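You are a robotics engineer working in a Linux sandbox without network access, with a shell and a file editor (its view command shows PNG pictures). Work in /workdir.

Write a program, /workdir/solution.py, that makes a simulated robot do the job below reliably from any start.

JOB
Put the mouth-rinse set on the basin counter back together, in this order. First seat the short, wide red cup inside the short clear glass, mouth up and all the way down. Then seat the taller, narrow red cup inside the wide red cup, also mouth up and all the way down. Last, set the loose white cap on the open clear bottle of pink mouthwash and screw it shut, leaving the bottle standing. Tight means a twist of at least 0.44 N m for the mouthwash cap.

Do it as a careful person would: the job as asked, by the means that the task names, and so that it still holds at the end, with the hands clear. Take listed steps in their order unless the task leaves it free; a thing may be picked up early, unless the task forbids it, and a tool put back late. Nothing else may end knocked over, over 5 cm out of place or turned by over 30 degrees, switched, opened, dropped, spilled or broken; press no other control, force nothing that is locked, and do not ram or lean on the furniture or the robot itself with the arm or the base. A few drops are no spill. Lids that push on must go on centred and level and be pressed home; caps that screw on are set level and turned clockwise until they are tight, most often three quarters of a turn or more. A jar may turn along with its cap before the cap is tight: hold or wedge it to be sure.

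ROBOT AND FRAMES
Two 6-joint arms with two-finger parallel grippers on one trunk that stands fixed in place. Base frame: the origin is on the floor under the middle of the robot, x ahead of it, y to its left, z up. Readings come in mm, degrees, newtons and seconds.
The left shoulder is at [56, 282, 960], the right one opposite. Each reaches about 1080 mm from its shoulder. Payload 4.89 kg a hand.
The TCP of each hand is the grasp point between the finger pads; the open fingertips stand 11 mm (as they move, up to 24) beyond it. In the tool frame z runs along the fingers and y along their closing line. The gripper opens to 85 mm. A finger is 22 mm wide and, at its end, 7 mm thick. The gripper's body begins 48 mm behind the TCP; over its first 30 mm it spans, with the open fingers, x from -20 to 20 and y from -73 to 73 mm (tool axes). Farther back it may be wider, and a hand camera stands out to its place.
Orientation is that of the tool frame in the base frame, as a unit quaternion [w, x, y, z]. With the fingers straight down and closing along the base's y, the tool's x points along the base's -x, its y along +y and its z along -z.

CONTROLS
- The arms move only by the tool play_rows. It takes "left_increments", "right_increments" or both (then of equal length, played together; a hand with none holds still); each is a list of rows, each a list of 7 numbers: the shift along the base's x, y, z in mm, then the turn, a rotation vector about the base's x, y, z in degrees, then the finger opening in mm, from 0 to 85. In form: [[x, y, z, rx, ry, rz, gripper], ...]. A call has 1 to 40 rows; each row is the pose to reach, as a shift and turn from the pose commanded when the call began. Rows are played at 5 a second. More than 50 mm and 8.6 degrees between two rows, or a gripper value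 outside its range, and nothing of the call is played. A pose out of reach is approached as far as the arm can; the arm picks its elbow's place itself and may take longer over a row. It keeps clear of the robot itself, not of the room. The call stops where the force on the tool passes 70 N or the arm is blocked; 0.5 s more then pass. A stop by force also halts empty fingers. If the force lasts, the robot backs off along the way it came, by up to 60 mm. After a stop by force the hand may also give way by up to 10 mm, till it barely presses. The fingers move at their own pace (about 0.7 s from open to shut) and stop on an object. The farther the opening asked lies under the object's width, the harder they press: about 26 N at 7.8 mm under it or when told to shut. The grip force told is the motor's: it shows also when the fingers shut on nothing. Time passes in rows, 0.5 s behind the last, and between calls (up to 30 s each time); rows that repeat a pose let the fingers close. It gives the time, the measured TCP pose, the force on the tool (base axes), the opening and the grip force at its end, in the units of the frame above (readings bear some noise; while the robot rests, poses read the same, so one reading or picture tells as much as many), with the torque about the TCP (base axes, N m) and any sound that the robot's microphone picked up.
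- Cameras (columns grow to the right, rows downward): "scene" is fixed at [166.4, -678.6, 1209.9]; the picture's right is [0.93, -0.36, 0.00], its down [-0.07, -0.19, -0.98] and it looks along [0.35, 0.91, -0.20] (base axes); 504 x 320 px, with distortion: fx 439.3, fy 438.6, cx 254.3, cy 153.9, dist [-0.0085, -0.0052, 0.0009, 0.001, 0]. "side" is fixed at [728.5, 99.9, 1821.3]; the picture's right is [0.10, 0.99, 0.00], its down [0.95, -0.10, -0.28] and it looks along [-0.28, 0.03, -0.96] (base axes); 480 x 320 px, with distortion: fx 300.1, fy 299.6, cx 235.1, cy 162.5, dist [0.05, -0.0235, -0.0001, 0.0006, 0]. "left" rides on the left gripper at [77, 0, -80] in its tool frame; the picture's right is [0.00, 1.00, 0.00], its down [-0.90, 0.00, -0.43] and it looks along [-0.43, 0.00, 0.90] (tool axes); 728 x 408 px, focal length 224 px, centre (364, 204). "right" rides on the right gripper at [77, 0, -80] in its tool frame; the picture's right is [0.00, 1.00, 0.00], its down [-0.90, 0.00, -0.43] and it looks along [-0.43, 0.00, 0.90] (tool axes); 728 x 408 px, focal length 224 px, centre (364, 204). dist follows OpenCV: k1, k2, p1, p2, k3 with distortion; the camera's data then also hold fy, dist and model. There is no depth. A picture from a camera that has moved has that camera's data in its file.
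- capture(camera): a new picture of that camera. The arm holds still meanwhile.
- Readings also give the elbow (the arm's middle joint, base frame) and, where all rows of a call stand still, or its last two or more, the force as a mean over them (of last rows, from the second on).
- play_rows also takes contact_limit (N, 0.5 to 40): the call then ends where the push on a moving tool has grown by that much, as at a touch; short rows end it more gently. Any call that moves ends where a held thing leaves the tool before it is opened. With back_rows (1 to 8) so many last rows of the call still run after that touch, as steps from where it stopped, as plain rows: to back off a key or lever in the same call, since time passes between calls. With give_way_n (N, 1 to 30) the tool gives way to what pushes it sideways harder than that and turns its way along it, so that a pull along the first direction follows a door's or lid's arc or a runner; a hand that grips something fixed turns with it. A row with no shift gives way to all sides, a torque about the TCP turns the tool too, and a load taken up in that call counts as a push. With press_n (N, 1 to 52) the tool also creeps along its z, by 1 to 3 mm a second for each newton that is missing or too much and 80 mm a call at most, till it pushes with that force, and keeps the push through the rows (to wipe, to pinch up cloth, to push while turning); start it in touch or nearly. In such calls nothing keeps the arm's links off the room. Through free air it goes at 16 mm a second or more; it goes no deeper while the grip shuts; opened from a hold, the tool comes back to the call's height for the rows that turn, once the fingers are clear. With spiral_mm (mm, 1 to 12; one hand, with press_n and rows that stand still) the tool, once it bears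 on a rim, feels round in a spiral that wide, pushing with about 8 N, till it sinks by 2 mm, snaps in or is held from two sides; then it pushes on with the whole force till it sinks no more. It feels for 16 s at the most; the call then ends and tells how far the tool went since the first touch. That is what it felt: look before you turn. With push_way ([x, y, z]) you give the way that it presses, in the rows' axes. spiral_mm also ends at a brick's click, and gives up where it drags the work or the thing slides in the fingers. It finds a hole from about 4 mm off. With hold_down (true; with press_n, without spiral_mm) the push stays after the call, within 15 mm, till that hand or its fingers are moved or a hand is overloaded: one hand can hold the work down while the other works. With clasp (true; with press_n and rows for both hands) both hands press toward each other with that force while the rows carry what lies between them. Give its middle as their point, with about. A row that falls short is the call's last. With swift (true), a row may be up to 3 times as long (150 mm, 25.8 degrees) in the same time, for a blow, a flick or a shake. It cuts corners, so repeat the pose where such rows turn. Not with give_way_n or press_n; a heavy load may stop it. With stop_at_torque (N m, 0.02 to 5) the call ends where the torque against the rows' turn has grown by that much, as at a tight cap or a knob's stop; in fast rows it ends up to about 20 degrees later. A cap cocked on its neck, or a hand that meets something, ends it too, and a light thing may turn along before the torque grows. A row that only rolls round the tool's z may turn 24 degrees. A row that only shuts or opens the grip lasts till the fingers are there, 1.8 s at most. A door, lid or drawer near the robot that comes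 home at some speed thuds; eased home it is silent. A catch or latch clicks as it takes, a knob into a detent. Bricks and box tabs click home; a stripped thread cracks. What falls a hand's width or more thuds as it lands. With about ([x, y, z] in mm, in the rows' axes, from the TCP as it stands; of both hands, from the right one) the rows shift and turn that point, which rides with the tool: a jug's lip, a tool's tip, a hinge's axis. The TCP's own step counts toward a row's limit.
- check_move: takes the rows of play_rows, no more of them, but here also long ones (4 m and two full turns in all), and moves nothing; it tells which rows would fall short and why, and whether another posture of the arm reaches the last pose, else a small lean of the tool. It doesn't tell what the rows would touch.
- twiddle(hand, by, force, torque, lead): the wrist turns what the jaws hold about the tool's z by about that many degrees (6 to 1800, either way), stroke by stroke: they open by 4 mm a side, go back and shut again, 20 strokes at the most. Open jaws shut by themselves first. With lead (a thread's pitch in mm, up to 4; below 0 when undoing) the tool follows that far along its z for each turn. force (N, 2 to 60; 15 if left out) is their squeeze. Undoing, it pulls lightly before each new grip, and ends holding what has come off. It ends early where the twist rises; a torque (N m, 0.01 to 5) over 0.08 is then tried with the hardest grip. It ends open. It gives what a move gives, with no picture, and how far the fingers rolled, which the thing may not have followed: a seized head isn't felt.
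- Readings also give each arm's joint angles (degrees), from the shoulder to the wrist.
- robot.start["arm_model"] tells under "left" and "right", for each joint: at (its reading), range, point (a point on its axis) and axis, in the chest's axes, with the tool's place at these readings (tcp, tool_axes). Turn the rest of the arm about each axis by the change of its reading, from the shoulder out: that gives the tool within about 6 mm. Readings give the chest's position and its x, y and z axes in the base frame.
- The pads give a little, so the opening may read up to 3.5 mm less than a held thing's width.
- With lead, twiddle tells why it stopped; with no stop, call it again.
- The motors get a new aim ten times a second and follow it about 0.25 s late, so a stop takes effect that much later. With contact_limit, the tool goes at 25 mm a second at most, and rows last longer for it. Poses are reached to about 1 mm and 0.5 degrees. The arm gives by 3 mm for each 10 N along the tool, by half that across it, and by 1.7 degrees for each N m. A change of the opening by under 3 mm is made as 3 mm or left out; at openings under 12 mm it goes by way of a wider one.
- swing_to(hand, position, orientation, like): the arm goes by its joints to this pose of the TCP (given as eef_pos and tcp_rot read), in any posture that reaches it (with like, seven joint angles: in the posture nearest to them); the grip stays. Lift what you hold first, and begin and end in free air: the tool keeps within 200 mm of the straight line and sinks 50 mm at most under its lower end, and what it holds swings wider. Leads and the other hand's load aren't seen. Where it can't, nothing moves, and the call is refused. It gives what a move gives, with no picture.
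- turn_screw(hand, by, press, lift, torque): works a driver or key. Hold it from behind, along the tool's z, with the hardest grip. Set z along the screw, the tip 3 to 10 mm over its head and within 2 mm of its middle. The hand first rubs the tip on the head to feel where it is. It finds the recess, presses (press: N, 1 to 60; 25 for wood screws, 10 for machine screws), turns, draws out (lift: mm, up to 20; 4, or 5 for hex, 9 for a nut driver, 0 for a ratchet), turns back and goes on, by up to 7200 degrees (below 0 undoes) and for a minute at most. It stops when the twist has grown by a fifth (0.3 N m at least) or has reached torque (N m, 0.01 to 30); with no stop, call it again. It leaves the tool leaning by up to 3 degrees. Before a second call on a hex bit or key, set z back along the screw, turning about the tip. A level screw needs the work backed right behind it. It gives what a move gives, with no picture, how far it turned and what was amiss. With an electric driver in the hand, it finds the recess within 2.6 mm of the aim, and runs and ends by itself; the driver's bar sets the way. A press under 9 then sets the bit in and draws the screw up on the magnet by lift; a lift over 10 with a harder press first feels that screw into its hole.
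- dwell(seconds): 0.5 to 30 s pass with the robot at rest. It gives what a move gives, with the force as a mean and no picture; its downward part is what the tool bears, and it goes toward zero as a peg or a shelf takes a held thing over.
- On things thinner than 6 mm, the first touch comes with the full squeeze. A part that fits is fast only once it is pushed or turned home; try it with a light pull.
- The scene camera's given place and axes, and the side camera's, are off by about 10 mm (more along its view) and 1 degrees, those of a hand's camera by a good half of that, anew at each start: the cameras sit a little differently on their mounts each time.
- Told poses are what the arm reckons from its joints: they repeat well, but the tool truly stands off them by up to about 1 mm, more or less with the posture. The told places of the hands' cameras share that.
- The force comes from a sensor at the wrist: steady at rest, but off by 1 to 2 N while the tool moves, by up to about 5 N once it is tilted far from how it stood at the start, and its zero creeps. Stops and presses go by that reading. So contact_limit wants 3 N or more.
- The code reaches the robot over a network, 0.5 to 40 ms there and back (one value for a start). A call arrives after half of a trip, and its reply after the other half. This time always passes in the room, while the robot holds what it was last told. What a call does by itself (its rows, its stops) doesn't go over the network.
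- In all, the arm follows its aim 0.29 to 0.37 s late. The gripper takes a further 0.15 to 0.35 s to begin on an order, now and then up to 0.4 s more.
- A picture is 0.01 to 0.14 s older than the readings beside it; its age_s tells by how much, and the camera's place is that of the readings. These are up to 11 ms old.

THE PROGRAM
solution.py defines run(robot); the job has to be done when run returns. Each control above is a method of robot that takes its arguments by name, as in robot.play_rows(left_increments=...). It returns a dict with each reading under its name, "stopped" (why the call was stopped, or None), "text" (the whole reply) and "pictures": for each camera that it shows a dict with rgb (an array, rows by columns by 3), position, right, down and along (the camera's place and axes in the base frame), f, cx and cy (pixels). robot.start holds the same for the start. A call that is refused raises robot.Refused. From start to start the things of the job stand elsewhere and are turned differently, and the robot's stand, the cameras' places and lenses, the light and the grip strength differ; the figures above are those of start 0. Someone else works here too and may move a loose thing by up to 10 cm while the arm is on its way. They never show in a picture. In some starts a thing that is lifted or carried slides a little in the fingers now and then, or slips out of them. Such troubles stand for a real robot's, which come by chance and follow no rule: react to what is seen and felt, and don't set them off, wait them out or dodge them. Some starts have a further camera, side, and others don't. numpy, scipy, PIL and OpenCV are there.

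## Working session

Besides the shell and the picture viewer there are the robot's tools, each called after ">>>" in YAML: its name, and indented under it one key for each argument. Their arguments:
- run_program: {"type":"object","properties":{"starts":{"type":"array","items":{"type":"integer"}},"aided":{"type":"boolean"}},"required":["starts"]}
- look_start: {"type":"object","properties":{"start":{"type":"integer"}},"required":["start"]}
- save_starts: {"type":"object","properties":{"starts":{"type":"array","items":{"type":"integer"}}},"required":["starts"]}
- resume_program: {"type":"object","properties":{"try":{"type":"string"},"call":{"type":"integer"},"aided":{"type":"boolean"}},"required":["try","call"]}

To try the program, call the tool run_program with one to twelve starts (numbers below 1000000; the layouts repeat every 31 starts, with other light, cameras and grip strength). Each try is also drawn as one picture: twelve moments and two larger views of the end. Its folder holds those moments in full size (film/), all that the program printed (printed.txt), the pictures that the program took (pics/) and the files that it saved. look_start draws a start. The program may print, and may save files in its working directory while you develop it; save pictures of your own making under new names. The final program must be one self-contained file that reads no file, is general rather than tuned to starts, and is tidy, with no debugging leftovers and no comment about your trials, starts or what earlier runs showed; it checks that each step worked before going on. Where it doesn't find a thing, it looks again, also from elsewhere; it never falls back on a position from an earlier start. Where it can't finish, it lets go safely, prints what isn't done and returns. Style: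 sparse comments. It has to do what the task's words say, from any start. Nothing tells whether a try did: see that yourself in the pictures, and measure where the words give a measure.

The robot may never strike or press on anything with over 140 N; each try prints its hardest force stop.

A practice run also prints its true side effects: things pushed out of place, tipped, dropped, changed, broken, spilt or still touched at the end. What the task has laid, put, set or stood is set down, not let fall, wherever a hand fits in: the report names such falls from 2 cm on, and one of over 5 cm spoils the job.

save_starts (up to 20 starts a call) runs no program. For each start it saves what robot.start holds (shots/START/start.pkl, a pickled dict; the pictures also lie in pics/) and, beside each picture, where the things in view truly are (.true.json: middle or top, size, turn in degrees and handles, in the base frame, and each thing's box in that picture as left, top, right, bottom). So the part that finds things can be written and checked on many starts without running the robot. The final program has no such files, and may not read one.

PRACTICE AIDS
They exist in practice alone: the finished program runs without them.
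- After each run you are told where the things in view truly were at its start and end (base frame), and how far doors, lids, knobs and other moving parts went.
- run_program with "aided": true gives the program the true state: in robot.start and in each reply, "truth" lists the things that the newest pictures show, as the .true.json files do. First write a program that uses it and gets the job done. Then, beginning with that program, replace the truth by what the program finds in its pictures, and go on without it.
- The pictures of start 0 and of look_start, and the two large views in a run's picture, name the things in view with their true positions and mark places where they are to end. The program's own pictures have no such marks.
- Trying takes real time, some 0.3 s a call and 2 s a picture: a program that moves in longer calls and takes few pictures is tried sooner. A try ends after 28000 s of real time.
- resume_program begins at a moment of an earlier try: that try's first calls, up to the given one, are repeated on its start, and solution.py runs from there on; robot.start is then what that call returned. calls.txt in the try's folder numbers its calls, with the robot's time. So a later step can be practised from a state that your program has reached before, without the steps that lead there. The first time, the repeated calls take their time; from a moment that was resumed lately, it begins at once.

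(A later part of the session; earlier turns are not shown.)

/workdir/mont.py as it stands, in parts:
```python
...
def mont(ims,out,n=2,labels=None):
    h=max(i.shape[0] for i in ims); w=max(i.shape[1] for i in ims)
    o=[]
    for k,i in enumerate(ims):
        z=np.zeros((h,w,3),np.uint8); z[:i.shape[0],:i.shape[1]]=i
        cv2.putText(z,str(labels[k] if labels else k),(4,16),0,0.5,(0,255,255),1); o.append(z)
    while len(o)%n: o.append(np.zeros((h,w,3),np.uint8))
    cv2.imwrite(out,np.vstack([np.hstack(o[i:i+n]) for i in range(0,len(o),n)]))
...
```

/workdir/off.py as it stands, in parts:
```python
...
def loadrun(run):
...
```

```bash
cd /workdir && cat see.py && cat dev.py && cat build.sh rep.sh off.py show.py mont.py
```

```text
import itertools

import cv2
import numpy as np
from scipy.ndimage import maximum_filter
from scipy.optimize import least_squares
from scipy.spatial.transform import Rotation

UP = np.array([0.0, 0.0, 1.0])
RNG = np.random.default_rng(0)


def unit(v):
    return v / (np.linalg.norm(v, axis=-1, keepdims=True) + 1e-9)


def spin(vector):
    return Rotation.from_rotvec(vector, degrees=True).as_matrix()


def turn_onto(a, b):
    return Rotation.align_vectors([b], [a])[0].as_matrix()


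def angle(a, b):
    return float(np.degrees(np.arccos(np.clip(unit(a) @ unit(b), -1, 1))))


def grid(*ranges):
    return np.stack(np.meshgrid(*ranges, indexing='ij'), -1).astype(float)


def tip_length(opening):
    return np.sqrt(57.1 ** 2 - (opening / 2 - 4.9) ** 2) - 32


class View:
    """A hand camera's picture with its colour channels and the mask of the gripper."""

    def __init__(self, picture, tcp, tool, opening, mount):
        self.rgb, self.f = picture['rgb'], picture['f']
        self.middle = np.array([picture['cx'], picture['cy']]) - 0.5
        self.told_origin = np.array(picture['position'], float)
        self.told_axes = np.array([picture['right'], picture['down'], picture['along']], float).T
        self.correct(mount)
        self.cache = {}
        self.clear = np.ones(self.rgb.shape[:2], np.float32)
        half, tip = opening / 2, tip_length(opening)
        parts = [([-20, 24], [(-38, -50), (38, -50), (-45, -72), (45, -72)])]
        for s in (-1, 1):
            finger = [(half - 1, tip + 1), (half + 9, tip + 1), (half - 1, tip - 40), (half + 15, tip - 40)]
            links = [(half + 2, tip - 40), (half + 30, tip - 50), (half / 2 + 50, -72), (5, -72)]
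            parts += [([-12, 12], [(s * y, z) for y, z in finger]), ([-19, 19], [(s * y, z) for y, z in links])]
        for xs, corners in parts:
            uv = self.project(tcp + np.array([(x, y, z) for x in xs for y, z in corners]) @ tool.T)
            cv2.fillConvexPoly(self.clear, cv2.convexHull(np.int32(uv.clip(-2000, 3000))), 0)

    def correct(self, mount):
        self.origin = self.told_origin + self.told_axes @ mount[:3]
        self.axes = self.told_axes @ spin(mount[3:])

    def ride_with(self, tcp, tool):
        """From now on, places are meant in the tool's frame."""
        self.origin, self.axes = (self.origin - tcp) @ tool, tool.T @ self.axes

    def hide(self, shape, pose):
        points, normals, _ = shape.contour((self.origin - pose.centre) @ pose.rot)
        cv2.fillConvexPoly(self.clear, cv2.convexHull(np.int32(self.project(pose.centre + (points + 3 * normals) @ pose.rot.T))), 0)

    def project(self, points):
        q = (points - self.origin) @ self.axes
        return q[..., :2] / np.maximum(q[..., 2:], 1) * self.f + self.middle

    def scale(self, point):
        return self.f / max((point - self.origin) @ self.axes[:, 2], 30)

    def channel(self, name, blur):
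        if (name, blur) not in self.cache:
            logs = np.log(cv2.GaussianBlur(np.float32(self.rgb), (0, 0), 0.6) + 12)
            r, g, b = cv2.split(logs - np.median(logs[logs[..., 1] > np.median(logs[..., 1])], 0))
            image = {'light': (r + g + b) / 3,
                     'red': (r - g + np.minimum(2 * (b - g) + 0.3, 0) * (r - g < 0.6)).clip(0.1, 1),
                     'deep red': (r - g).clip(0.1, 2),
                     'warm': r - b,
                     'pink': ((r + b) / 2 - g).clip(-0.1, 0.2),
                     'white': (b - r + 0.04).clip(0, 0.2) * (2.5 * (g + 1.3)).clip(0, 1)}[name]
            self.cache[name, blur] = cv2.GaussianBlur(image, (0, 0), blur)
        return self.cache[name, blur]

    @staticmethod
    def sample(image, uv):
        return cv2.remap(image, np.float32(uv), None, cv2.INTER_LINEAR)

    def step(self, name, uv, outward, gap):
        image = self.channel(name, gap / 2)
        return self.sample(image, uv - outward * gap) - self.sample(image, uv + outward * gap)


class Pose:
    def __init__(self, centre, rot=np.eye(3), score=0.0):
        self.centre, self.rot, self.score = np.array(centre, float), rot, score

    @property
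    def axis(self):
        return self.rot[:, 2]

    @property
    def tilt(self):
        return angle(self.axis, UP)


class Shape:
    """A solid of revolution, given by (height, radius) pairs; depth flattens it along its own x."""
    AROUND = np.array([(np.cos(a), np.sin(a), 0) for a in np.arange(32) * np.pi / 16])
    colour, contrast, creases, enough = None, 1.0, False, 0.5

    def __init__(self, name, profile, depth=1.0, lowest=0):
        self.name, self.profile = name, profile
        self.z, self.r = np.array(profile, float).T
        self.height, self.radius = self.z[-1], self.r.max()
        self.z -= self.height / 2
        self.stretch, self.lowest = np.array([depth, 1, 1]), self.z[0] + lowest

    def contains(self, points):
        return np.hypot(points[..., 0], points[..., 1]) < np.interp(points[..., 2], self.z, self.r, 0, 0)

    def contour(self, eye):
        """Points of the edges seen from eye, their outward directions, and which lie on the outline."""
        eye = eye / self.stretch
        bearing, away = np.arctan2(eye[1], eye[0]), np.hypot(eye[0], eye[1]) + 1e-6
        slopes = np.diff(self.r) / np.diff(self.z)
        faces = [-UP] + [unit(self.AROUND - slope * UP) for slope in slopes] + [UP]
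        convex = np.r_[True, np.diff(slopes) < 0, True]
        points, normals, outline = [], [], []
        for i, (z, r) in enumerate(zip(self.z, self.r)):
            ring = r * self.AROUND + z * UP
            below, above = (((eye - ring) * face).sum(1) > 0 for face in faces[i:i + 2])
            keep = (below ^ above) | (below & above & self.creases & convex[i])
            across = unit(np.cross(np.cross(UP, self.AROUND), eye - ring))
            side = np.where(below ^ above, (across * (faces[i] + faces[i + 1])).sum(1), (across * self.AROUND).sum(1))
            points += [ring[keep]]
            normals += [(across * np.sign(side)[:, None])[keep]]
            outline += [(below ^ above)[keep]]
        for i, slope in enumerate(slopes):
            cosine = (self.r[i] + slope * (eye[2] - self.z[i])) / away
            count = int((self.z[i + 1] - self.z[i]) * away / np.linalg.norm(eye) / 4)
            if abs(cosine) < 1 and count:
                rise = (np.arange(count)[:, None] + 0.5) / count * (self.z[i + 1] - self.z[i])
                for a in bearing + np.arccos(cosine) * np.array([-1, 1]):
                    out = np.array([np.cos(a), np.sin(a), 0])
                    points += [(self.r[i] + slope * rise) * out + (self.z[i] + rise) * UP]
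                    normals += [np.tile(unit(out - slope * UP), (count, 1))]
                    outline += [np.ones(count, bool)]
        points, normals, outline = (np.concatenate(a) for a in (points, normals, outline))
        sight = unit(eye - points)[:, None] * np.arange(-60, 61, 4)[:, None]
        outline &= ~self.contains((points + normals)[:, None] + sight).any(1)
        visible = ~self.contains(points[:, None] + sight[:, 17:]).any(1)
        keep = (outline | visible & self.creases) & (points[:, 2] >= self.lowest)
        return points[keep] * self.stretch, normals[keep] / self.stretch, outline[keep]

    def evidence(self, view, uv, outward, outline, gap, scale):
        return np.tanh(view.step(self.colour, uv, outward, gap) / self.contrast)

    def rate(self, views, pose, shifts, turns, gap):
        """How well the pictures show this shape at each of many poses near one pose, from 0 to 1."""
        total, seen, possible = 0, 0, 0
        for view in views:
            points, normals, outline = self.contour((view.origin - pose.centre) @ pose.rot)
            points = points @ pose.rot.T
            outward = unit(view.project(pose.centre + points + normals @ pose.rot.T * 0.1) - view.project(pose.centre + points))
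            uv = view.project((pose.centre + shifts)[:, None] + points @ turns.swapaxes(-1, -2))
            clear = view.sample(view.clear, uv)
            total += (self.evidence(view, uv, outward, outline, gap, view.scale(pose.centre)) * clear).sum(1)
            seen += clear.sum(1)
            possible = max(possible, len(points))
        return total / np.maximum(seen, 0.5 * possible)

    def score(self, views, pose):
        return float(self.rate(views, pose, np.zeros((1, 3)), np.eye(3), 1.5)[0])

    def refine(self, views, pose, shift, turn=(0, 0, 0), gaps=(3, 3, 2, 2, 1, 1, 1, 1)):
        """Random search about a pose; shift and turn give the spread along and about the base axes."""
        spread = np.diag(np.r_[shift, turn].astype(float))
        for gap in gaps:
            steps = RNG.standard_normal((160, 6)) @ spread
            steps[0] = 0
            best = steps[np.argsort(-self.rate(views, pose, steps[:, :3], spin(steps[:, 3:]), gap))[:12]]
            mean = best.mean(0)
            pose = Pose(pose.centre + mean[:3], spin(mean[3:]) @ pose.rot)
            spread = 0.45 * spread + 0.55 * np.diag(best.std(0)) + 0.2 * np.diag(abs(mean))
        pose.score = self.score(views, pose)
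        return pose

    def search(self, views, poses, reach, pace, shift, turn=(0, 0, 0)):
        """Tries each pose over a grid of shifts, then refines the best ones."""
        shifts = grid(*[np.arange(-r, r + 1, pace) for r in reach]).reshape(-1, 3)
        starts = []
        for pose in poses:
            scores = self.rate(views, pose, shifts, np.eye(3), 3)
            starts.append(Pose(pose.centre + shifts[scores.argmax()], pose.rot, scores.max()))
        starts.sort(key=lambda start: -start.score)
        return max((self.refine(views, start, shift, turn) for start in starts[:6]), key=lambda pose: pose.score)

    def orient(self, views, near):
        """The pose of a thing near a place, whichever way up it is."""
        poses = [Pose(near, spin(UP * 360 * k / count) @ spin([0, tilt, 0]))
                 for tilt, count in ((0, 1), (35, 8), (68, 12), (99, 14), (135, 10), (180, 1)) for k in range(count)]
        return self.search(views, poses, (12, 12, 12), 4, (3, 3, 3), (10, 10, 10))

    def rest_on(self, views, near, level):
        """The pose of a thing that stands, lies or is upside down on a flat top."""
        lying = 90 + np.degrees(np.arctan2(self.r[0] - self.r[-1], self.height)) * (1.7 if self.creases else 1)
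        ways = [(0, 0, self.height / 2), (0, 180, self.height / 2)] + [(yaw, lying, self.r[:2].mean()) for yaw in range(0, 360, 20)]
        poses = [Pose([near[0], near[1], level + z], spin(UP * yaw) @ spin([0, tilt, 0])) for yaw, tilt, z in ways]
        return self.search(views, poses, (18, 18, 0), 3, (2, 2, 0), (0, 0, 8))

    def blobs(self, views, places):
        """How much each place of a grid looks like a patch of this shape's colour in all pictures."""
        total, seen = 0, 0
        for view in views:
            uv = view.project(places).reshape(len(places), -1, 2)
            size = round(0.6 * self.radius * view.scale(places.mean((0, 1, 2))))
            patch = view.channel(self.colour, size / 2 + 1) - view.channel(self.colour, 2 * size + 2)
            clear = view.sample(view.clear, uv)
            total += np.tanh(view.sample(patch, uv) / self.contrast) * clear
            seen += clear
        return (total / np.maximum(seen, 0.6 * len(views))).reshape(places.shape[:3])

    def guesses(self, views, places, count):
        votes = self.blobs(views, places)
        peaks = np.argwhere((votes == maximum_filter(votes, (9, 9, 5))) & (votes > 0.05))
        return [places[tuple(p)] for p in sorted(peaks, key=lambda p: -votes[tuple(p)])[:count]]


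class Cup(Shape):
    colour, contrast, enough = 'red', 0.25, 0.53


class Bottle(Shape):
    colour, contrast, enough = 'pink', 0.06, 0.36


class Cap(Shape):
    colour, contrast, creases, enough = 'white', 0.06, True, 0.38

    def evidence(self, view, uv, outward, outline, gap, scale):
        white = np.tanh(view.step('white', uv, outward, gap) / self.contrast)
        light = np.tanh(abs(view.step('light', uv, outward, gap)) / 0.25)
        inside = view.sample(view.channel('white', 1.5), 0.7 * uv + 0.3 * uv.mean(1, keepdims=True))
        around = 1.6 * uv - 0.6 * uv.mean(1, keepdims=True)
        counter = (view.sample(view.channel('white', 1.5), around) < 0.08) & (view.sample(view.channel('light', 1.5), around) > -0.8)
        return np.where(outline, (white + light) / 2, light) * (0.2 + inside / 0.1).clip(0, 1) * (0.4 + 0.6 * counter.mean(1, keepdims=True))


class ShadedCap(Shape):
    creases, enough = True, 0.55

    def evidence(self, view, uv, outward, outline, gap, scale):
        edge = np.hypot(view.step('light', uv, outward, gap) / 0.3, view.step('warm', uv, outward, gap) / 0.1)
        return np.tanh(edge * np.where(outline, 1, 2.5))


class Rim(Shape):
    colour, contrast, enough = 'deep red', 0.35, 0.38

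    def contour(self, eye):
        return self.r[-1] * self.AROUND + self.z[-1] * UP, self.AROUND, np.ones(len(self.AROUND), bool)


class Top(Rim):
    colour, contrast, enough = 'white', 0.06, 0.5


class Glass(Rim):
    enough = 0.33

    def evidence(self, view, uv, outward, outline, gap, scale):
        image = view.channel('light', round(max(gap / 2, 0.8 * scale), 1))
        reach = outward * (gap + 1 + 2 * scale)
        beside = np.minimum(view.sample(image, uv - reach), view.sample(image, uv + reach))
        return np.tanh(np.maximum(beside - view.sample(image, uv), 0) / 0.12)

    def blobs(self, views, places):
        pose = Pose(places.mean((0, 1, 2)))
        return np.array([self.rate(views, pose, row.reshape(-1, 3) - pose.centre, np.eye(3), 2) for row in places]).reshape(places.shape[:3])


WIDE = Cup('wide cup', [(0, 21.7), (49.5, 26.4)])
TALL = Cup('tall cup', [(0, 13.6), (67.5, 21.4)])
GLASS = Glass('glass', [(0, 32), (64.5, 34)])
CAP = Cap('cap', [(0, 20.6), (19, 20.6), (20, 18.8), (39.5, 17)])
BOTTLE = Bottle('bottle', [(0, 33.5), (15, 37.5), (128, 38), (150, 33), (172, 23.7), (183.5, 16), (196.5, 16.7)], depth=45 / 78)
NECK = Bottle('neck', BOTTLE.profile, depth=45 / 78, lowest=150)
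CAP_TOP, CAP_IN_HAND = Top('cap', CAP.profile), ShadedCap('cap', CAP.profile)
RIMS = {cup: Rim(cup.name, cup.profile) for cup in (WIDE, TALL)}


# ---- development logging only ----
import pickle, traceback, time as _time
np.set_printoptions(precision=1, suppress=True, linewidth=200)
_LOG, _T, _CTX = [], {}, []
_NAMES = {WIDE: 'wide rinse cup', TALL: 'tall rinse cup', GLASS: 'short glass', CAP: 'mouthwash cap', BOTTLE: 'mouthwash bottle'}
class _Spy:
    def __init__(s, robot): s.r = robot; s.start = robot.start; s.Refused = robot.Refused; s.last = dict(robot.start); s.n = 0; s.inner = None
    def __getattr__(s, name):
        if name == 'job': raise AttributeError
        def call(**kw):
            r = getattr(s.r, name)(**kw); s.n += 1
            _T.update({t['name']: t for t in r.get('truth') or []})
            if name == 'capture':
                _LOG.append(('/'.join(_CTX[-2:]), kw['camera'], r['pictures'][kw['camera']], {k: v for k, v in s.last.items() if k not in ('pictures', 'truth', 'arm_model')}, r.get('truth')))
            else:
                s.last.update(r); side = 'left' if 'left_increments' in kw or kw.get('hand') == 'left' else 'right'
                h = s.job.right if hasattr(s, 'job') else None
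                if h and h.load and _NAMES[h.load] in [t['name'] for t in r.get('truth') or []]:
                    t = _T[_NAMES[h.load]]; w, x, y, z = r['right_tcp_rot']
                    inner = (np.array(t['centre']) - r['right_eef_pos']) @ Rotation.from_quat([x, y, z, w]).as_matrix()
                    if s.inner is not None and np.linalg.norm(inner - s.inner) > 2.2: print(f'  SLID [{s.n}]', s.inner, inner, 'tilt', t['tilt'])
                    s.inner = inner
                else: s.inner = None
                extra = [l for l in r['text'].split('\n') if l.startswith('heard')]
                if r['stopped'] or extra or 'stop_at_torque' in kw or _CTX[-1:] == ['tighten'] or 'contact_limit' in kw:
                    c, o = _T.get('mouthwash cap'), _T.get('mouthwash bottle')
                    more = (c['centre'], c['tilt'], c['yaw'], o['centre'], o['tilt'], o['yaw']) if c and o and _CTX[-1] in ('tighten', 'set_cap', 'hold_bottle') else ''
                    print(f"   [{s.n}] {side[0]}", r[side + '_eef_pos'], 'F', r[side + '_wrist_force'], 'Tz', r[side + '_torque'][2], 'op', r['right_opening'], r['left_opening'], (r['stopped'] or '')[11:75], *extra, *more)
            return r
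        return call
def _wrap(name):
    f = getattr(Job, name)
    def g(self, *a, **k):
        _CTX.append(name); spy = self.right.robot; spy.job = self; res = '!'
        try:
            res = f(self, *a, **k); return res
        finally:
            _CTX.pop()
            shapes = [x for x in a[:1] if isinstance(x, Shape)] or {'survey': list(self.things), 'measure_bottle': [BOTTLE], 'tighten': [CAP], 'capped': [CAP]}.get(name, [])
            out = []
            for x in shapes:
                x = x if x in self.things else GLASS; p = self.things.get(x); t = _T.get(_NAMES[x])
                if p: out.append(f"{x.name} {p.centre} t{p.tilt:.0f} s{p.score:.2f}" + (f" err {p.centre - t['centre']} t{t['tilt']}" if t else ''))
            if name == 'follow_load' and self.right.load:
                x = self.right.load; p = self.right.carried(); t = _T.get(_NAMES[x])
                out.append(f"{self.right.inner.centre} t{p.tilt:.0f}" + (f" err {p.centre - t['centre']} t{t['tilt']}" if t else ''))
            if name == 'survey': out.append(f'level {self.level} mount {self.right.mount}')
            if name == 'reach_for': out.append(f'yaw {heading(self.right.rot[:, 1]) - 90:.0f} lean {angle(self.right.rot[:, 2], -UP):.0f}')
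            print(f"{spy.last['time']:.0f}s [{spy.n}] #{len(_LOG)} {' ' * len(_CTX)}{name}", res if isinstance(res, (bool, np.bool_, str, float)) else '', ' | '.join(out))
    setattr(Job, name, g)
for _n in 'survey find inspect look_again reach_for stand_up put_down nest follow_load capped seated measure_bottle set_cap hold_bottle tighten withdraw'.split():
    if hasattr(Job, _n): _wrap(_n)
_run = run
_out = open('dev.txt', 'w')
_print = print
def print(*a):
    _print(*a, file=_out, flush=True)
    if str(a[0])[:1] not in ' 0123456789': _print(*a)
def run(robot):
    try: _run(_Spy(robot))
    finally: pickle.dump(_LOG, open('log.pkl', 'wb'))
#!/bin/sh
cat see.py act.py > final.py
if [ "$1" = final ]; then cp final.py solution.py; else cat final.py dev.py $1 > solution.py; fi
python3 -m py_compile solution.py
#!/bin/sh
# compact report of a dev run: rep.sh NNN [tail lines]
for d in runs/$1_*; do echo "== $d"; grep -v -e 'look_again  ' -e '^   \[' -e ' nest ' -e 'survey' -e 'withdraw' -e 'set_cap  ' -e 'hold_bottle  ' $d/dev.txt | sed 's/  */ /g' | cut -c1-120; grep -e heard -e blocked -e 'left the tool' $d/dev.txt | cut -c1-200; done
import pickle, numpy as np, cv2, time
from see import *
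from mont import mont
np.set_printoptions(precision=1,suppress=True,linewidth=170)
NAMES={'wide rinse cup':WIDE,'tall rinse cup':TALL,'short glass':GLASS,'mouthwash cap':CAP,'mouthwash bottle':BOTTLE}
R9=[f'009_start{s}' for s in (0,2,3,6,10,14,17,19)]; R13=['013_start1','013_start3','013_start35']
def load(run,key='all',mount=None):
    L=pickle.load(open(f'runs/{run}/log.pkl','rb'))
    if mount is None: mount=pickle.load(open('cal.pkl','rb'))[run][key]
    V=[];T={}
    for e in L:
        r=e[3]; w,x,y,z=r[e[1]+'_tcp_rot']; R=Rotation.from_quat([x,y,z,w]).as_matrix(); p=np.array(r[e[1]+'_eef_pos'])
        v=View(e[2],p,R,r[e[1]+'_opening'],mount); v.tag=e[0]; v.tcp=p; v.tool=R
        T.update({t['name']:t for t in e[4] or []}); v.truth=dict(T); V.append(v)
    return V
def crop(v,shape,pose,half=None,size=240,draw=True):
    half=half or max(shape.height*0.75,shape.radius*2)
    c=v.project(pose.centre); k=size/(2*half*v.scale(pose.centre))
    M=np.array([[k,0,size/2-k*c[0]],[0,k,size/2-k*c[1]]])
    im=cv2.warpAffine(np.ascontiguousarray(v.rgb[...,::-1]),M,(size,size),flags=cv2.INTER_CUBIC)
    if draw:
        P,N,O=shape.contour((v.origin-pose.centre)@pose.rot)
        for u,o in zip(v.project(pose.centre+P@pose.rot.T)@M[:,:2].T+M[:,2],O):
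            cv2.circle(im,(int(round(u[0])),int(round(u[1]))),1,(0,255,0) if o else (0,200,255),-1)
    return im
import re
def loadrun(run):
    import glob
    d=glob.glob(f'runs/{run}*')[0]
    V=load(d[5:],mount=np.zeros(6))
    import final
    n=[v for v in V if 'survey' in v.tag]
    mount=final.calibrate(n) if n else np.zeros(6)
    for v in V: v.correct(mount)
    return V
def tpose(v,name):
    t=v.truth[name]; return Pose(t['centre'])
import sys,pickle,cv2
from mont import mont
log=pickle.load(open(sys.argv[1]+'/log.pkl','rb'))
idx=eval(sys.argv[2])
mont([log[i][2]['rgb'][...,::-1] for i in idx],'v/a.png',int(sys.argv[3]) if len(sys.argv)>3 else 3,[f'{i} {log[i][0]}' for i in idx])
import sys,cv2,numpy as np
def mont(ims,out,n=2,labels=None):
    h=max(i.shape[0] for i in ims); w=max(i.shape[1] for i in ims)
    o=[]
    for k,i in enumerate(ims):
        z=np.zeros((h,w,3),np.uint8); z[:i.shape[0],:i.shape[1]]=i
        cv2.putText(z,str(labels[k] if labels else k),(4,16),0,0.5,(0,255,255),1); o.append(z)
    while len(o)%n: o.append(np.zeros((h,w,3),np.uint8))
    cv2.imwrite(out,np.vstack([np.hstack(o[i:i+n]) for i in range(0,len(o),n)]))
if __name__=='__main__':
    mont([cv2.imread(f) for f in sys.argv[3:]],sys.argv[1],int(sys.argv[2]),[f.split('/')[-1] for f in sys.argv[3:]])
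```

```bash
cd /workdir && sed -n 268,350p act.py
```

```text
                    views.append(self.right.look())
                    break
        return views or [self.right.look()]

    @staticmethod
    def places(heights, near=None):
        if near is None:
            return grid(np.arange(240, 921, 5), np.arange(-320, 521, 5), heights)
        return grid(near[0] + np.arange(-150, 151, 4), near[1] + np.arange(-150, 151, 4), heights)

    def match(self, shape, views, near=None, fallen=False):
        """The best match for a thing that stands on the counter or, if it may have fallen, lies there or in the basin."""
        heights = self.level + np.array((40, 80, 120) if shape is BOTTLE else (shape.height / 2,))
        if fallen:
            poses = [shape.rest_on(views, guess, self.level) for guess in shape.guesses(views, self.places(heights + 3, near), 3)]
            sunk = [shape.orient(views, guess) for guess in shape.guesses(views, self.places(self.level + np.arange(-140, 1, 10), near), 2)]
            poses += [pose for pose in sunk if pose.centre[2] < self.level + 8]
        else:
            poses = [STANDING.get(shape, shape).refine(views, Pose(self.standing(shape, guess)), (5, 5, 0), (0, 0, 12 * (shape is BOTTLE)))
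                     for guess in shape.guesses(views, self.places(heights, near), 5)]
        others = [pose for other, pose in self.things.items() if other is not shape]
        return surest(pose for pose in poses if all(apart(pose.centre, other.centre) > 25 for other in others))

    def survey(self):
        self.left.go(PARKED, DOWN)
        views = []
        for centre in SWEEP_CENTRES:
            views += self.sweep(centre)
            self.right.mount = calibrate(views)
            feet = []
            for cup in (WIDE, TALL):
                guesses = cup.guesses(views, self.places(centre[2] + np.arange(-60, 121, 15)), 3)
                poses = [cup.refine(views, cup.refine(views, Pose(guess), (6, 6, 12)), (2, 2, 3)) for guess in guesses]
                feet += [pose.centre[2] - cup.height / 2 for pose in poses if pose.score > cup.enough + 0.14]
            if feet:
                self.level, self.things = float(np.median(feet)), {}
                for shape in THINGS:
                    pose = self.match(shape, views)
                    if pose.score > shape.enough:
                        self.things[shape] = pose
            if len(self.things) == len(THINGS):
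                self.spots = [self.things[shape].centre for shape in (CAP, WIDE, TALL)]
                return
        raise Unfinished('not found: ' + ', '.join(shape.name for shape in THINGS if shape not in self.things))

    def inspect(self, shape, near):
        views = self.views_of(near, 250, [(0, -10), (70, -5), (35, 15), (-45, -5)])
        pose = self.match(shape, views, near, fallen=shape not in (GLASS, BOTTLE))
        if len(views) < 2 or pose.score < shape.enough:
            return False
        self.things[shape] = pose
        return True

    def find(self, shape):
        """Looks for a thing where it was last seen, then all over the counter."""
        self.right.grip = 85
        last = self.things.get(shape, self.things[GLASS]).centre
        for centre in (None, *SWEEP_CENTRES):
            if centre is None:
                views = self.views_of(np.r_[last[:2], self.level], 330, [(0, 0), (60, -5), (-50, -5), (20, 20)])
            else:
                self.travel(self.right, centre + 280 * UP, DOWN)
                views = self.sweep(centre)
            pose = self.match(shape, views, fallen=shape not in (GLASS, BOTTLE))
            if pose.score > 0.7 * shape.enough and self.inspect(shape, pose.centre):
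                return
        raise Unfinished(f'the {shape.name} is lost')

    def look_again(self, shape):
        """Checks that a standing thing is still in its place, and refines that place."""
        view, model = self.right.look(), STANDING.get(shape, shape)
        if self.right.load:
            view.hide(self.right.load, self.right.carried())
        pose = model.search([view], [self.things[shape]], (9, 9, 0), 3, (2, 2, 0))
        if pose.score < model.enough:
            raise Mishap(f'the {shape.name} is not where it was')
        self.things[shape] = pose

    # Handling

    def reach_for(self, shape, above, opening, stances):
        """Brings the open or shut fingers to a standing thing, looking again on the way down."""
        hand = self.right
```

```bash
cd /workdir && for s in 4 7; do echo == $s; cut -c1-190 runs/020_start$s/dev.txt | head -50; done
```

```text
== 4
23s [17] #8 survey  wide cup [442.  -39.3 848.7] t0 s0.75 err [-0.  -1.3 -0.3] t0 | tall cup [354.1 -53.  857.7] t0 s0.87 err [-0.9 -1.  -0.3] t0 | cap [400.3  99.7 843.7] t0 s0.69 err [ 0.3
32s [19] #9   look_again  wide cup [442.1 -38.8 848.7] t0 s0.81 err [ 0.1 -0.8 -0.3] t0
34s [21] #10   look_again  wide cup [442.3 -38.9 848.7] t0 s0.75 err [ 0.3 -0.9 -0.3] t0
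   [23] r [442.4, -39.3, 876.9] F [0.2, 0.0, 0.2] Tz 0.02 op 0.0 85.1 
38s [23] #10  reach_for  wide cup [442.3 -38.9 848.7] t0 s0.75 err [ 0.3 -0.9 -0.3] t0 | yaw -0 lean 0
45s [29] #12  look_again  glass [595.3 -65.1 856.2] t0 s0.50 err [-0.7 -1.1 -0.8] t0
47s [31] #13  follow_load  [ 0.3  0.  28.6] t0 err [ 0.4 -1.7 -0.9] t1
   [33] r [595.3, -65.0, 882.4] F [0.2, 0.0, 1.2] Tz 0.02 op 31.5 85.1 row 30 (right hand): the force on the tool changed by as much as
59s [35] #13 nest  wide cup [595.2 -65.2 853.8] t0 s0.00 err [ 0.2 -1.2 -0.2] t0
69s [43] #16 seated True glass [596.1 -64.7 856.2] t0 s0.63 err [ 0.1 -0.7 -0.8] t0
72s [45] #17   look_again  tall cup [355.3 -52.6 857.7] t0 s0.85 err [ 0.3 -0.6 -0.3] t0
73s [47] #18   look_again  tall cup [355.1 -52.8 857.7] t0 s0.78 err [ 0.1 -0.8 -0.3] t0
   [49] r [354.7, -53.0, 895.3] F [0.0, -0.3, 0.1] Tz 0.02 op 0.0 85.1 
77s [49] #18  reach_for  tall cup [355.1 -52.8 857.7] t0 s0.78 err [ 0.1 -0.8 -0.3] t0 | yaw -0 lean 0
85s [55] #20  look_again ! glass [596.1 -64.7 856.2] t0 s0.63 err [ 0.1 -0.7 -0.8] t0
85s [55] #20 nest ! tall cup [355.1 -52.8 857.7] t0 s0.78 err [-239.9  -63.8 -110.3] t0
Looking again, since the glass is not where it was.
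   [58] r [442.1, -39.6, 896.1] F [0.4, 0.1, 1.0] Tz 0.02 op 19.1 85.1 row 20 (right hand): the force on the tool changed by as much as
97s [60] #20 put_down  
107s [67] #23 seated False tall cup [442.4 -39.5 857.8] t0 s0.00 err [ 1.4 -0.5 -0.2] t0
133s [84] #31  inspect True tall cup [441.7 -39.3 857.7] t0 s0.82 err [ 0.7 -0.3 -0.3] t0
133s [84] #31 find  tall cup [441.7 -39.3 857.7] t0 s0.82 err [ 0.7 -0.3 -0.3] t0
138s [86] #32   look_again  tall cup [441.3 -39.4 857.7] t0 s0.86 err [ 0.3 -0.4 -0.3] t0
140s [88] #33   look_again  tall cup [441.1 -39.2 857.7] t0 s0.78 err [ 0.1 -0.2 -0.3] t0
   [90] r [441.0, -39.0, 895.9] F [0.5, -0.1, 0.7] Tz 0.01 op 0.0 85.1 
143s [90] #33  reach_for  tall cup [441.1 -39.2 857.7] t0 s0.78 err [ 0.1 -0.2 -0.3] t0 | yaw -0 lean 0
150s [96] #35  look_again ! glass [596.1 -64.5 856.2] t0 s0.53 err [ 0.1 -0.5 -0.8] t0
150s [96] #35 nest ! tall cup [441.1 -39.2 857.7] t0 s0.78 err [-153.9  -50.2 -110.3] t0
Looking again, since the glass is not where it was.
   [99] r [441.6, -38.9, 896.6] F [0.3, -0.6, 1.4] Tz 0.03 op 19.1 85.1 row 20 (right hand): the force on the tool changed by as much as
162s [101] #35 put_down  
172s [108] #38 seated False tall cup [441.8 -38.7 857.7] t0 s0.00 err [ 0.8  0.3 -0.3] t0
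199s [125] #46  inspect True tall cup [441.5 -39.6 857.7] t0 s0.81 err [ 0.5 -0.6 -0.3] t0
199s [125] #46 find  tall cup [441.5 -39.6 857.7] t0 s0.81 err [ 0.5 -0.6 -0.3] t0
204s [127] #47   look_again  tall cup [441.1 -39.5 857.7] t0 s0.86 err [ 0.1 -0.5 -0.3] t0
205s [129] #48   look_again  tall cup [440.9 -39.4 857.7] t0 s0.77 err [-0.1 -0.4 -0.3] t0
   [131] r [440.5, -38.7, 895.5] F [0.2, -0.4, 0.3] Tz 0.02 op 0.0 85.1 
209s [131] #48  reach_for  tall cup [440.9 -39.4 857.7] t0 s0.77 err [-0.1 -0.4 -0.3] t0 | yaw -0 lean 0
216s [137] #50  look_again ! glass [596.1 -64.5 856.2] t0 s0.53 err [ 0.1 -0.5 -0.8] t0
216s [137] #50 nest ! tall cup [440.9 -39.4 857.7] t0 s0.77 err [-154.1  -50.4 -110.3] t1
Looking again, since the glass is not where it was.
   [140] r [441.4, -39.3, 896.7] F [0.8, -0.2, 1.1] Tz 0.01 op 19.1 85.1 row 20 (right hand): the force on the tool changed by as much as
228s [142] #50 put_down  
238s [149] #53 seated False tall cup [441.8 -38.8 858. ] t0 s0.00 err [ 1.8  0.2 -0. ] t0
265s [166] #61  inspect True tall cup [441.3 -40.2 857.7] t0 s0.82 err [ 1.3 -1.2 -0.3] t0
265s [166] #61 find  tall cup [441.3 -40.2 857.7] t0 s0.82 err [ 1.3 -1.2 -0.3] t0
270s [168] #62   look_again  tall cup [440.7 -40.3 857.7] t0 s0.86 err [ 0.7 -1.3 -0.3] t0
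271s [170] #63   look_again  tall cup [440.6 -40.3 857.7] t0 s0.78 err [ 0.6 -1.3 -0.3] t0
   [172] r [440.5, -39.6, 895.8] F [0.3, -0.1, 0.6] Tz 0.02 op 0.0 85.1 
275s [172] #63  reach_for  tall cup [440.6 -40.3 857.7] t0 s0.78 err [ 0.6 -1.3 -0.3] t0 | yaw 0 lean 0
== 7
23s [17] #8 survey  wide cup [402.    8.6 848.4] t0 s0.83 err [-1.  -0.4 -0.6] t0 | tall cup [610.9  17.  857.4] t0 s0.89 err [-0.1 -0.  -0.6] t0 | cap [399.2 149.9 843.4] t0 s0.77 err [-0.8
33s [19] #9   look_again  wide cup [402.5   8.8 848.4] t0 s0.91 err [-0.5 -0.2 -0.6] t0
34s [21] #10   look_again  wide cup [402.3   8.4 848.4] t0 s0.84 err [-0.7 -0.6 -0.6] t0
   [23] r [401.8, 8.4, 877.5] F [0.7, -0.5, 0.7] Tz 0.01 op 0.0 85.3 
38s [23] #10  reach_for  wide cup [402.3   8.4 848.4] t0 s0.84 err [-0.7 -0.6 -0.6] t0 | yaw 0 lean 0
46s [29] #12  look_again  glass [690.7  36.6 855.9] t0 s0.67 err [-0.3 -0.4 -1.1] t0
48s [31] #13  follow_load  [-0.5  0.  29.4] t0 err [ 0.8 -0.3 -0.9] t1
   [33] r [691.1, 37.1, 882.7] F [0.1, 0.1, 0.9] Tz 0.02 op 31.6 85.3 row 31 (right hand): the force on the tool changed by as much as
60s [35] #13 nest  wide cup [691.6  37.3 853.3] t0 s0.00 err [ 0.6 -0.7 -0.7] t0
75s [47] #16 seated True glass [690.4  36.1 855.9] t0 s0.70 err [-0.6 -0.9 -1.1] t0
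79s [51] #17   look_again  tall cup [610.3  16.5 857.4] t0 s0.92 err [-0.7 -0.5 -0.6] t0
81s [53] #18   look_again  tall cup [610.2  16.7 857.4] t0 s0.86 err [-0.8 -0.3 -0.6] t0
   [55] r [609.8, 16.3, 895.2] F [0.5, 0.2, 1.1] Tz 0.02 op 0.0 85.3 
85s [55] #18  reach_for  tall cup [610.2  16.7 857.4] t0 s0.86 err [-0.8 -0.3 -0.6] t0 | yaw 0 lean 0
92s [61] #20  look_again  glass [689.6  37.3 855.9] t0 s0.69 err [-1.4  0.3 -1.1] t0
94s [63] #21  follow_load ! 
94s [63] #21 nest ! tall cup [610.2  16.7 857.4] t0 s0.86 err [-79.8 -20.3 -95.6] t0
Looking again, since the tall cup is not in the hand.
107s [72] #24 seated False tall cup [610.2  16.7 857.4] t0 s0.86 err [ -63.8  -44.3 -114.6] t10
   [93] r [462.4, 122.9, 1072.7] F [0.5, 0.0, 1.0] Tz -0.05 op 85.3 85.3  heard: thud
187s [123] #48  inspect True tall cup [552.1 -33.4 841.2] t83 s0.93 err [ 0.1 -0.4 -0.8] t84
187s [123] #48 find  tall cup [552.1 -33.4 841.2] t83 s0.93 err [ 0.1 -0.4 -0.8] t84
   [127] r [552.5, -33.6, 845.5] F [0.0, -0.2, 1.0] Tz 0.01 op 63.1 85.3 
   [133] r [405.0, 12.3, 862.5] F [1.3, -2.7, 3.0] Tz -0.36 op 36.4 85.3 row 19 (right hand): the force on the tool changed by as much as
221s [135] #48  put_down  
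233s [143] #52  inspect True tall cup [411.3  19.5 857.4] t0 s0.84 err [-0.7 -0.5 -0.6] t0
233s [143] #52 stand_up  tall cup [411.3  19.5 857.4] t0 s0.84 err [-0.7 -0.5 -0.6] t0
238s [145] #53   look_again  tall cup [411.   19.5 857.4] t0 s0.93 err [-1.  -0.5 -0.6] t0
239s [147] #54   look_again  tall cup [410.9  19.4 857.4] t0 s0.87 err [-1.1 -0.6 -0.6] t0
   [149] r [410.9, 19.8, 895.9] F [0.3, 0.0, 0.9] Tz 0.01 op 0.0 85.3 
244s [149] #54  reach_for  tall cup [410.9  19.4 857.4] t0 s0.87 err [-1.1 -0.6 -0.6] t0 | yaw 0 lean 0
251s [155] #56  look_again  glass [689.1  37.  855.9] t0 s0.67 err [-1.9  0.  -1.1] t0
253s [157] #57  follow_load ! 
253s [157] #57 nest ! tall cup [410.9  19.4 857.4] t0 s0.87 err [-278.1  -16.6  -95.6] t1
Looking again, since the tall cup is not in the hand.
265s [166] #60 seated False tall cup [410.9  19.4 857.4] t0 s0.87 err [-262.1  -40.6 -113.6] t10
   [185] r [654.3, -10.9, 1079.7] F [0.8, -0.9, 1.0] Tz -0.05 op 84.8 85.3  heard: thud
   [187] r [463.6, 123.7, 1073.0] F [0.3, -0.6, 1.4] Tz -0.01 op 84.8 85.3  heard: thud
356s [226] #88 find ! tall cup [410.9  19.4 857.4] t0 s0.87 err [-126.1  192.4  839.4] t85
Stopped, since the tall cup is lost. Not done: seat the tall cup, shut the bottle, check the cups.
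356s [226] #88 withdraw  
```

```bash
cd /workdir && sed -n 346,392p act.py; cat > t12.py <<'E'
from off import *
ims=[];lab=[]
for run,idx in (('020_start4',[10,11,12,18,19]),('020_start7',[18,19,20])):
    V=loadrun(run)
    for i in idx:
        ims.append(V[i].rgb[...,::-1]); lab.append(f'{run} {i} {V[i].tag}')
mont(ims,'v/a.png',2,lab)
E
python3 t12.py
```

```text
    # Handling

    def reach_for(self, shape, above, opening, stances):
        """Brings the open or shut fingers to a standing thing, looking again on the way down."""
        hand = self.right
        hand.grip = opening
        pos = self.things[shape].centre + UP * above
        _, _, rot = self.safest([(cost, hand, pos, facing(yaw, pitch)) for cost, yaw, pitch in stances], opening, spare=shape)
        self.travel(hand, pos - 105 * rot[:, 2], rot)
        for distance in (52, 42):
            self.look_again(shape)
            pos = self.things[shape].centre + UP * above
            hand.go(pos - distance * rot[:, 2], rot, step=25, rest=2)
        if hand.feel(pos, step=5) and np.linalg.norm(hand.pos - pos) > 4:
            raise Mishap(f'the fingers met something on the way to the {shape.name}')

    def see_load(self, guess):
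        """The load's pose in the tool frame as the camera shows it, and how much better that fits than the guess."""
        hand = self.right
        shape, model, view = hand.load, IN_HAND.get(hand.load, hand.load), hand.look()
        view.ride_with(hand.pos, hand.rot)
        pose = model.search([view], [guess], (8, 0, 12), 2, (1.5, 0.5, 1.5), (0, 3 * (shape is CAP), 0))
        if pose.score < 0.8 * model.enough or (shape is CAP and hand.opening < 25):
            hand.load = None
            raise Mishap(f'the {shape.name} is not in the hand')
        return pose, pose.score - model.score([view], guess)

    def pick_up(self, shape, opening):
        hand = self.right
        hand.fingers(opening)
        hand.take(shape, self.things[shape])
        hand.inner.centre[1] = 0
        self.load_seen, _ = self.see_load(hand.inner)
        hand.go(hand.pos + 40 * UP, step=15, rest=2)

    def follow_load(self):
        """Allows for a slide in the fingers since the last look."""
        hand, before = self.right, self.load_seen
        now, gain = self.see_load(before)
        if gain > 0.07:
            slid = turn_onto(before.axis, now.axis) if angle(before.axis, now.axis) > 4 else np.eye(3)
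            hand.inner, self.load_seen = Pose(hand.inner.centre + now.centre - before.centre, slid @ hand.inner.rot), now

    def placing(self, seat, rot):
        """The hand's pose near an orientation that brings its load upright onto a seat."""
        inner = self.right.inner
        rot = turn_onto(rot @ inner.axis, UP) @ rot
```

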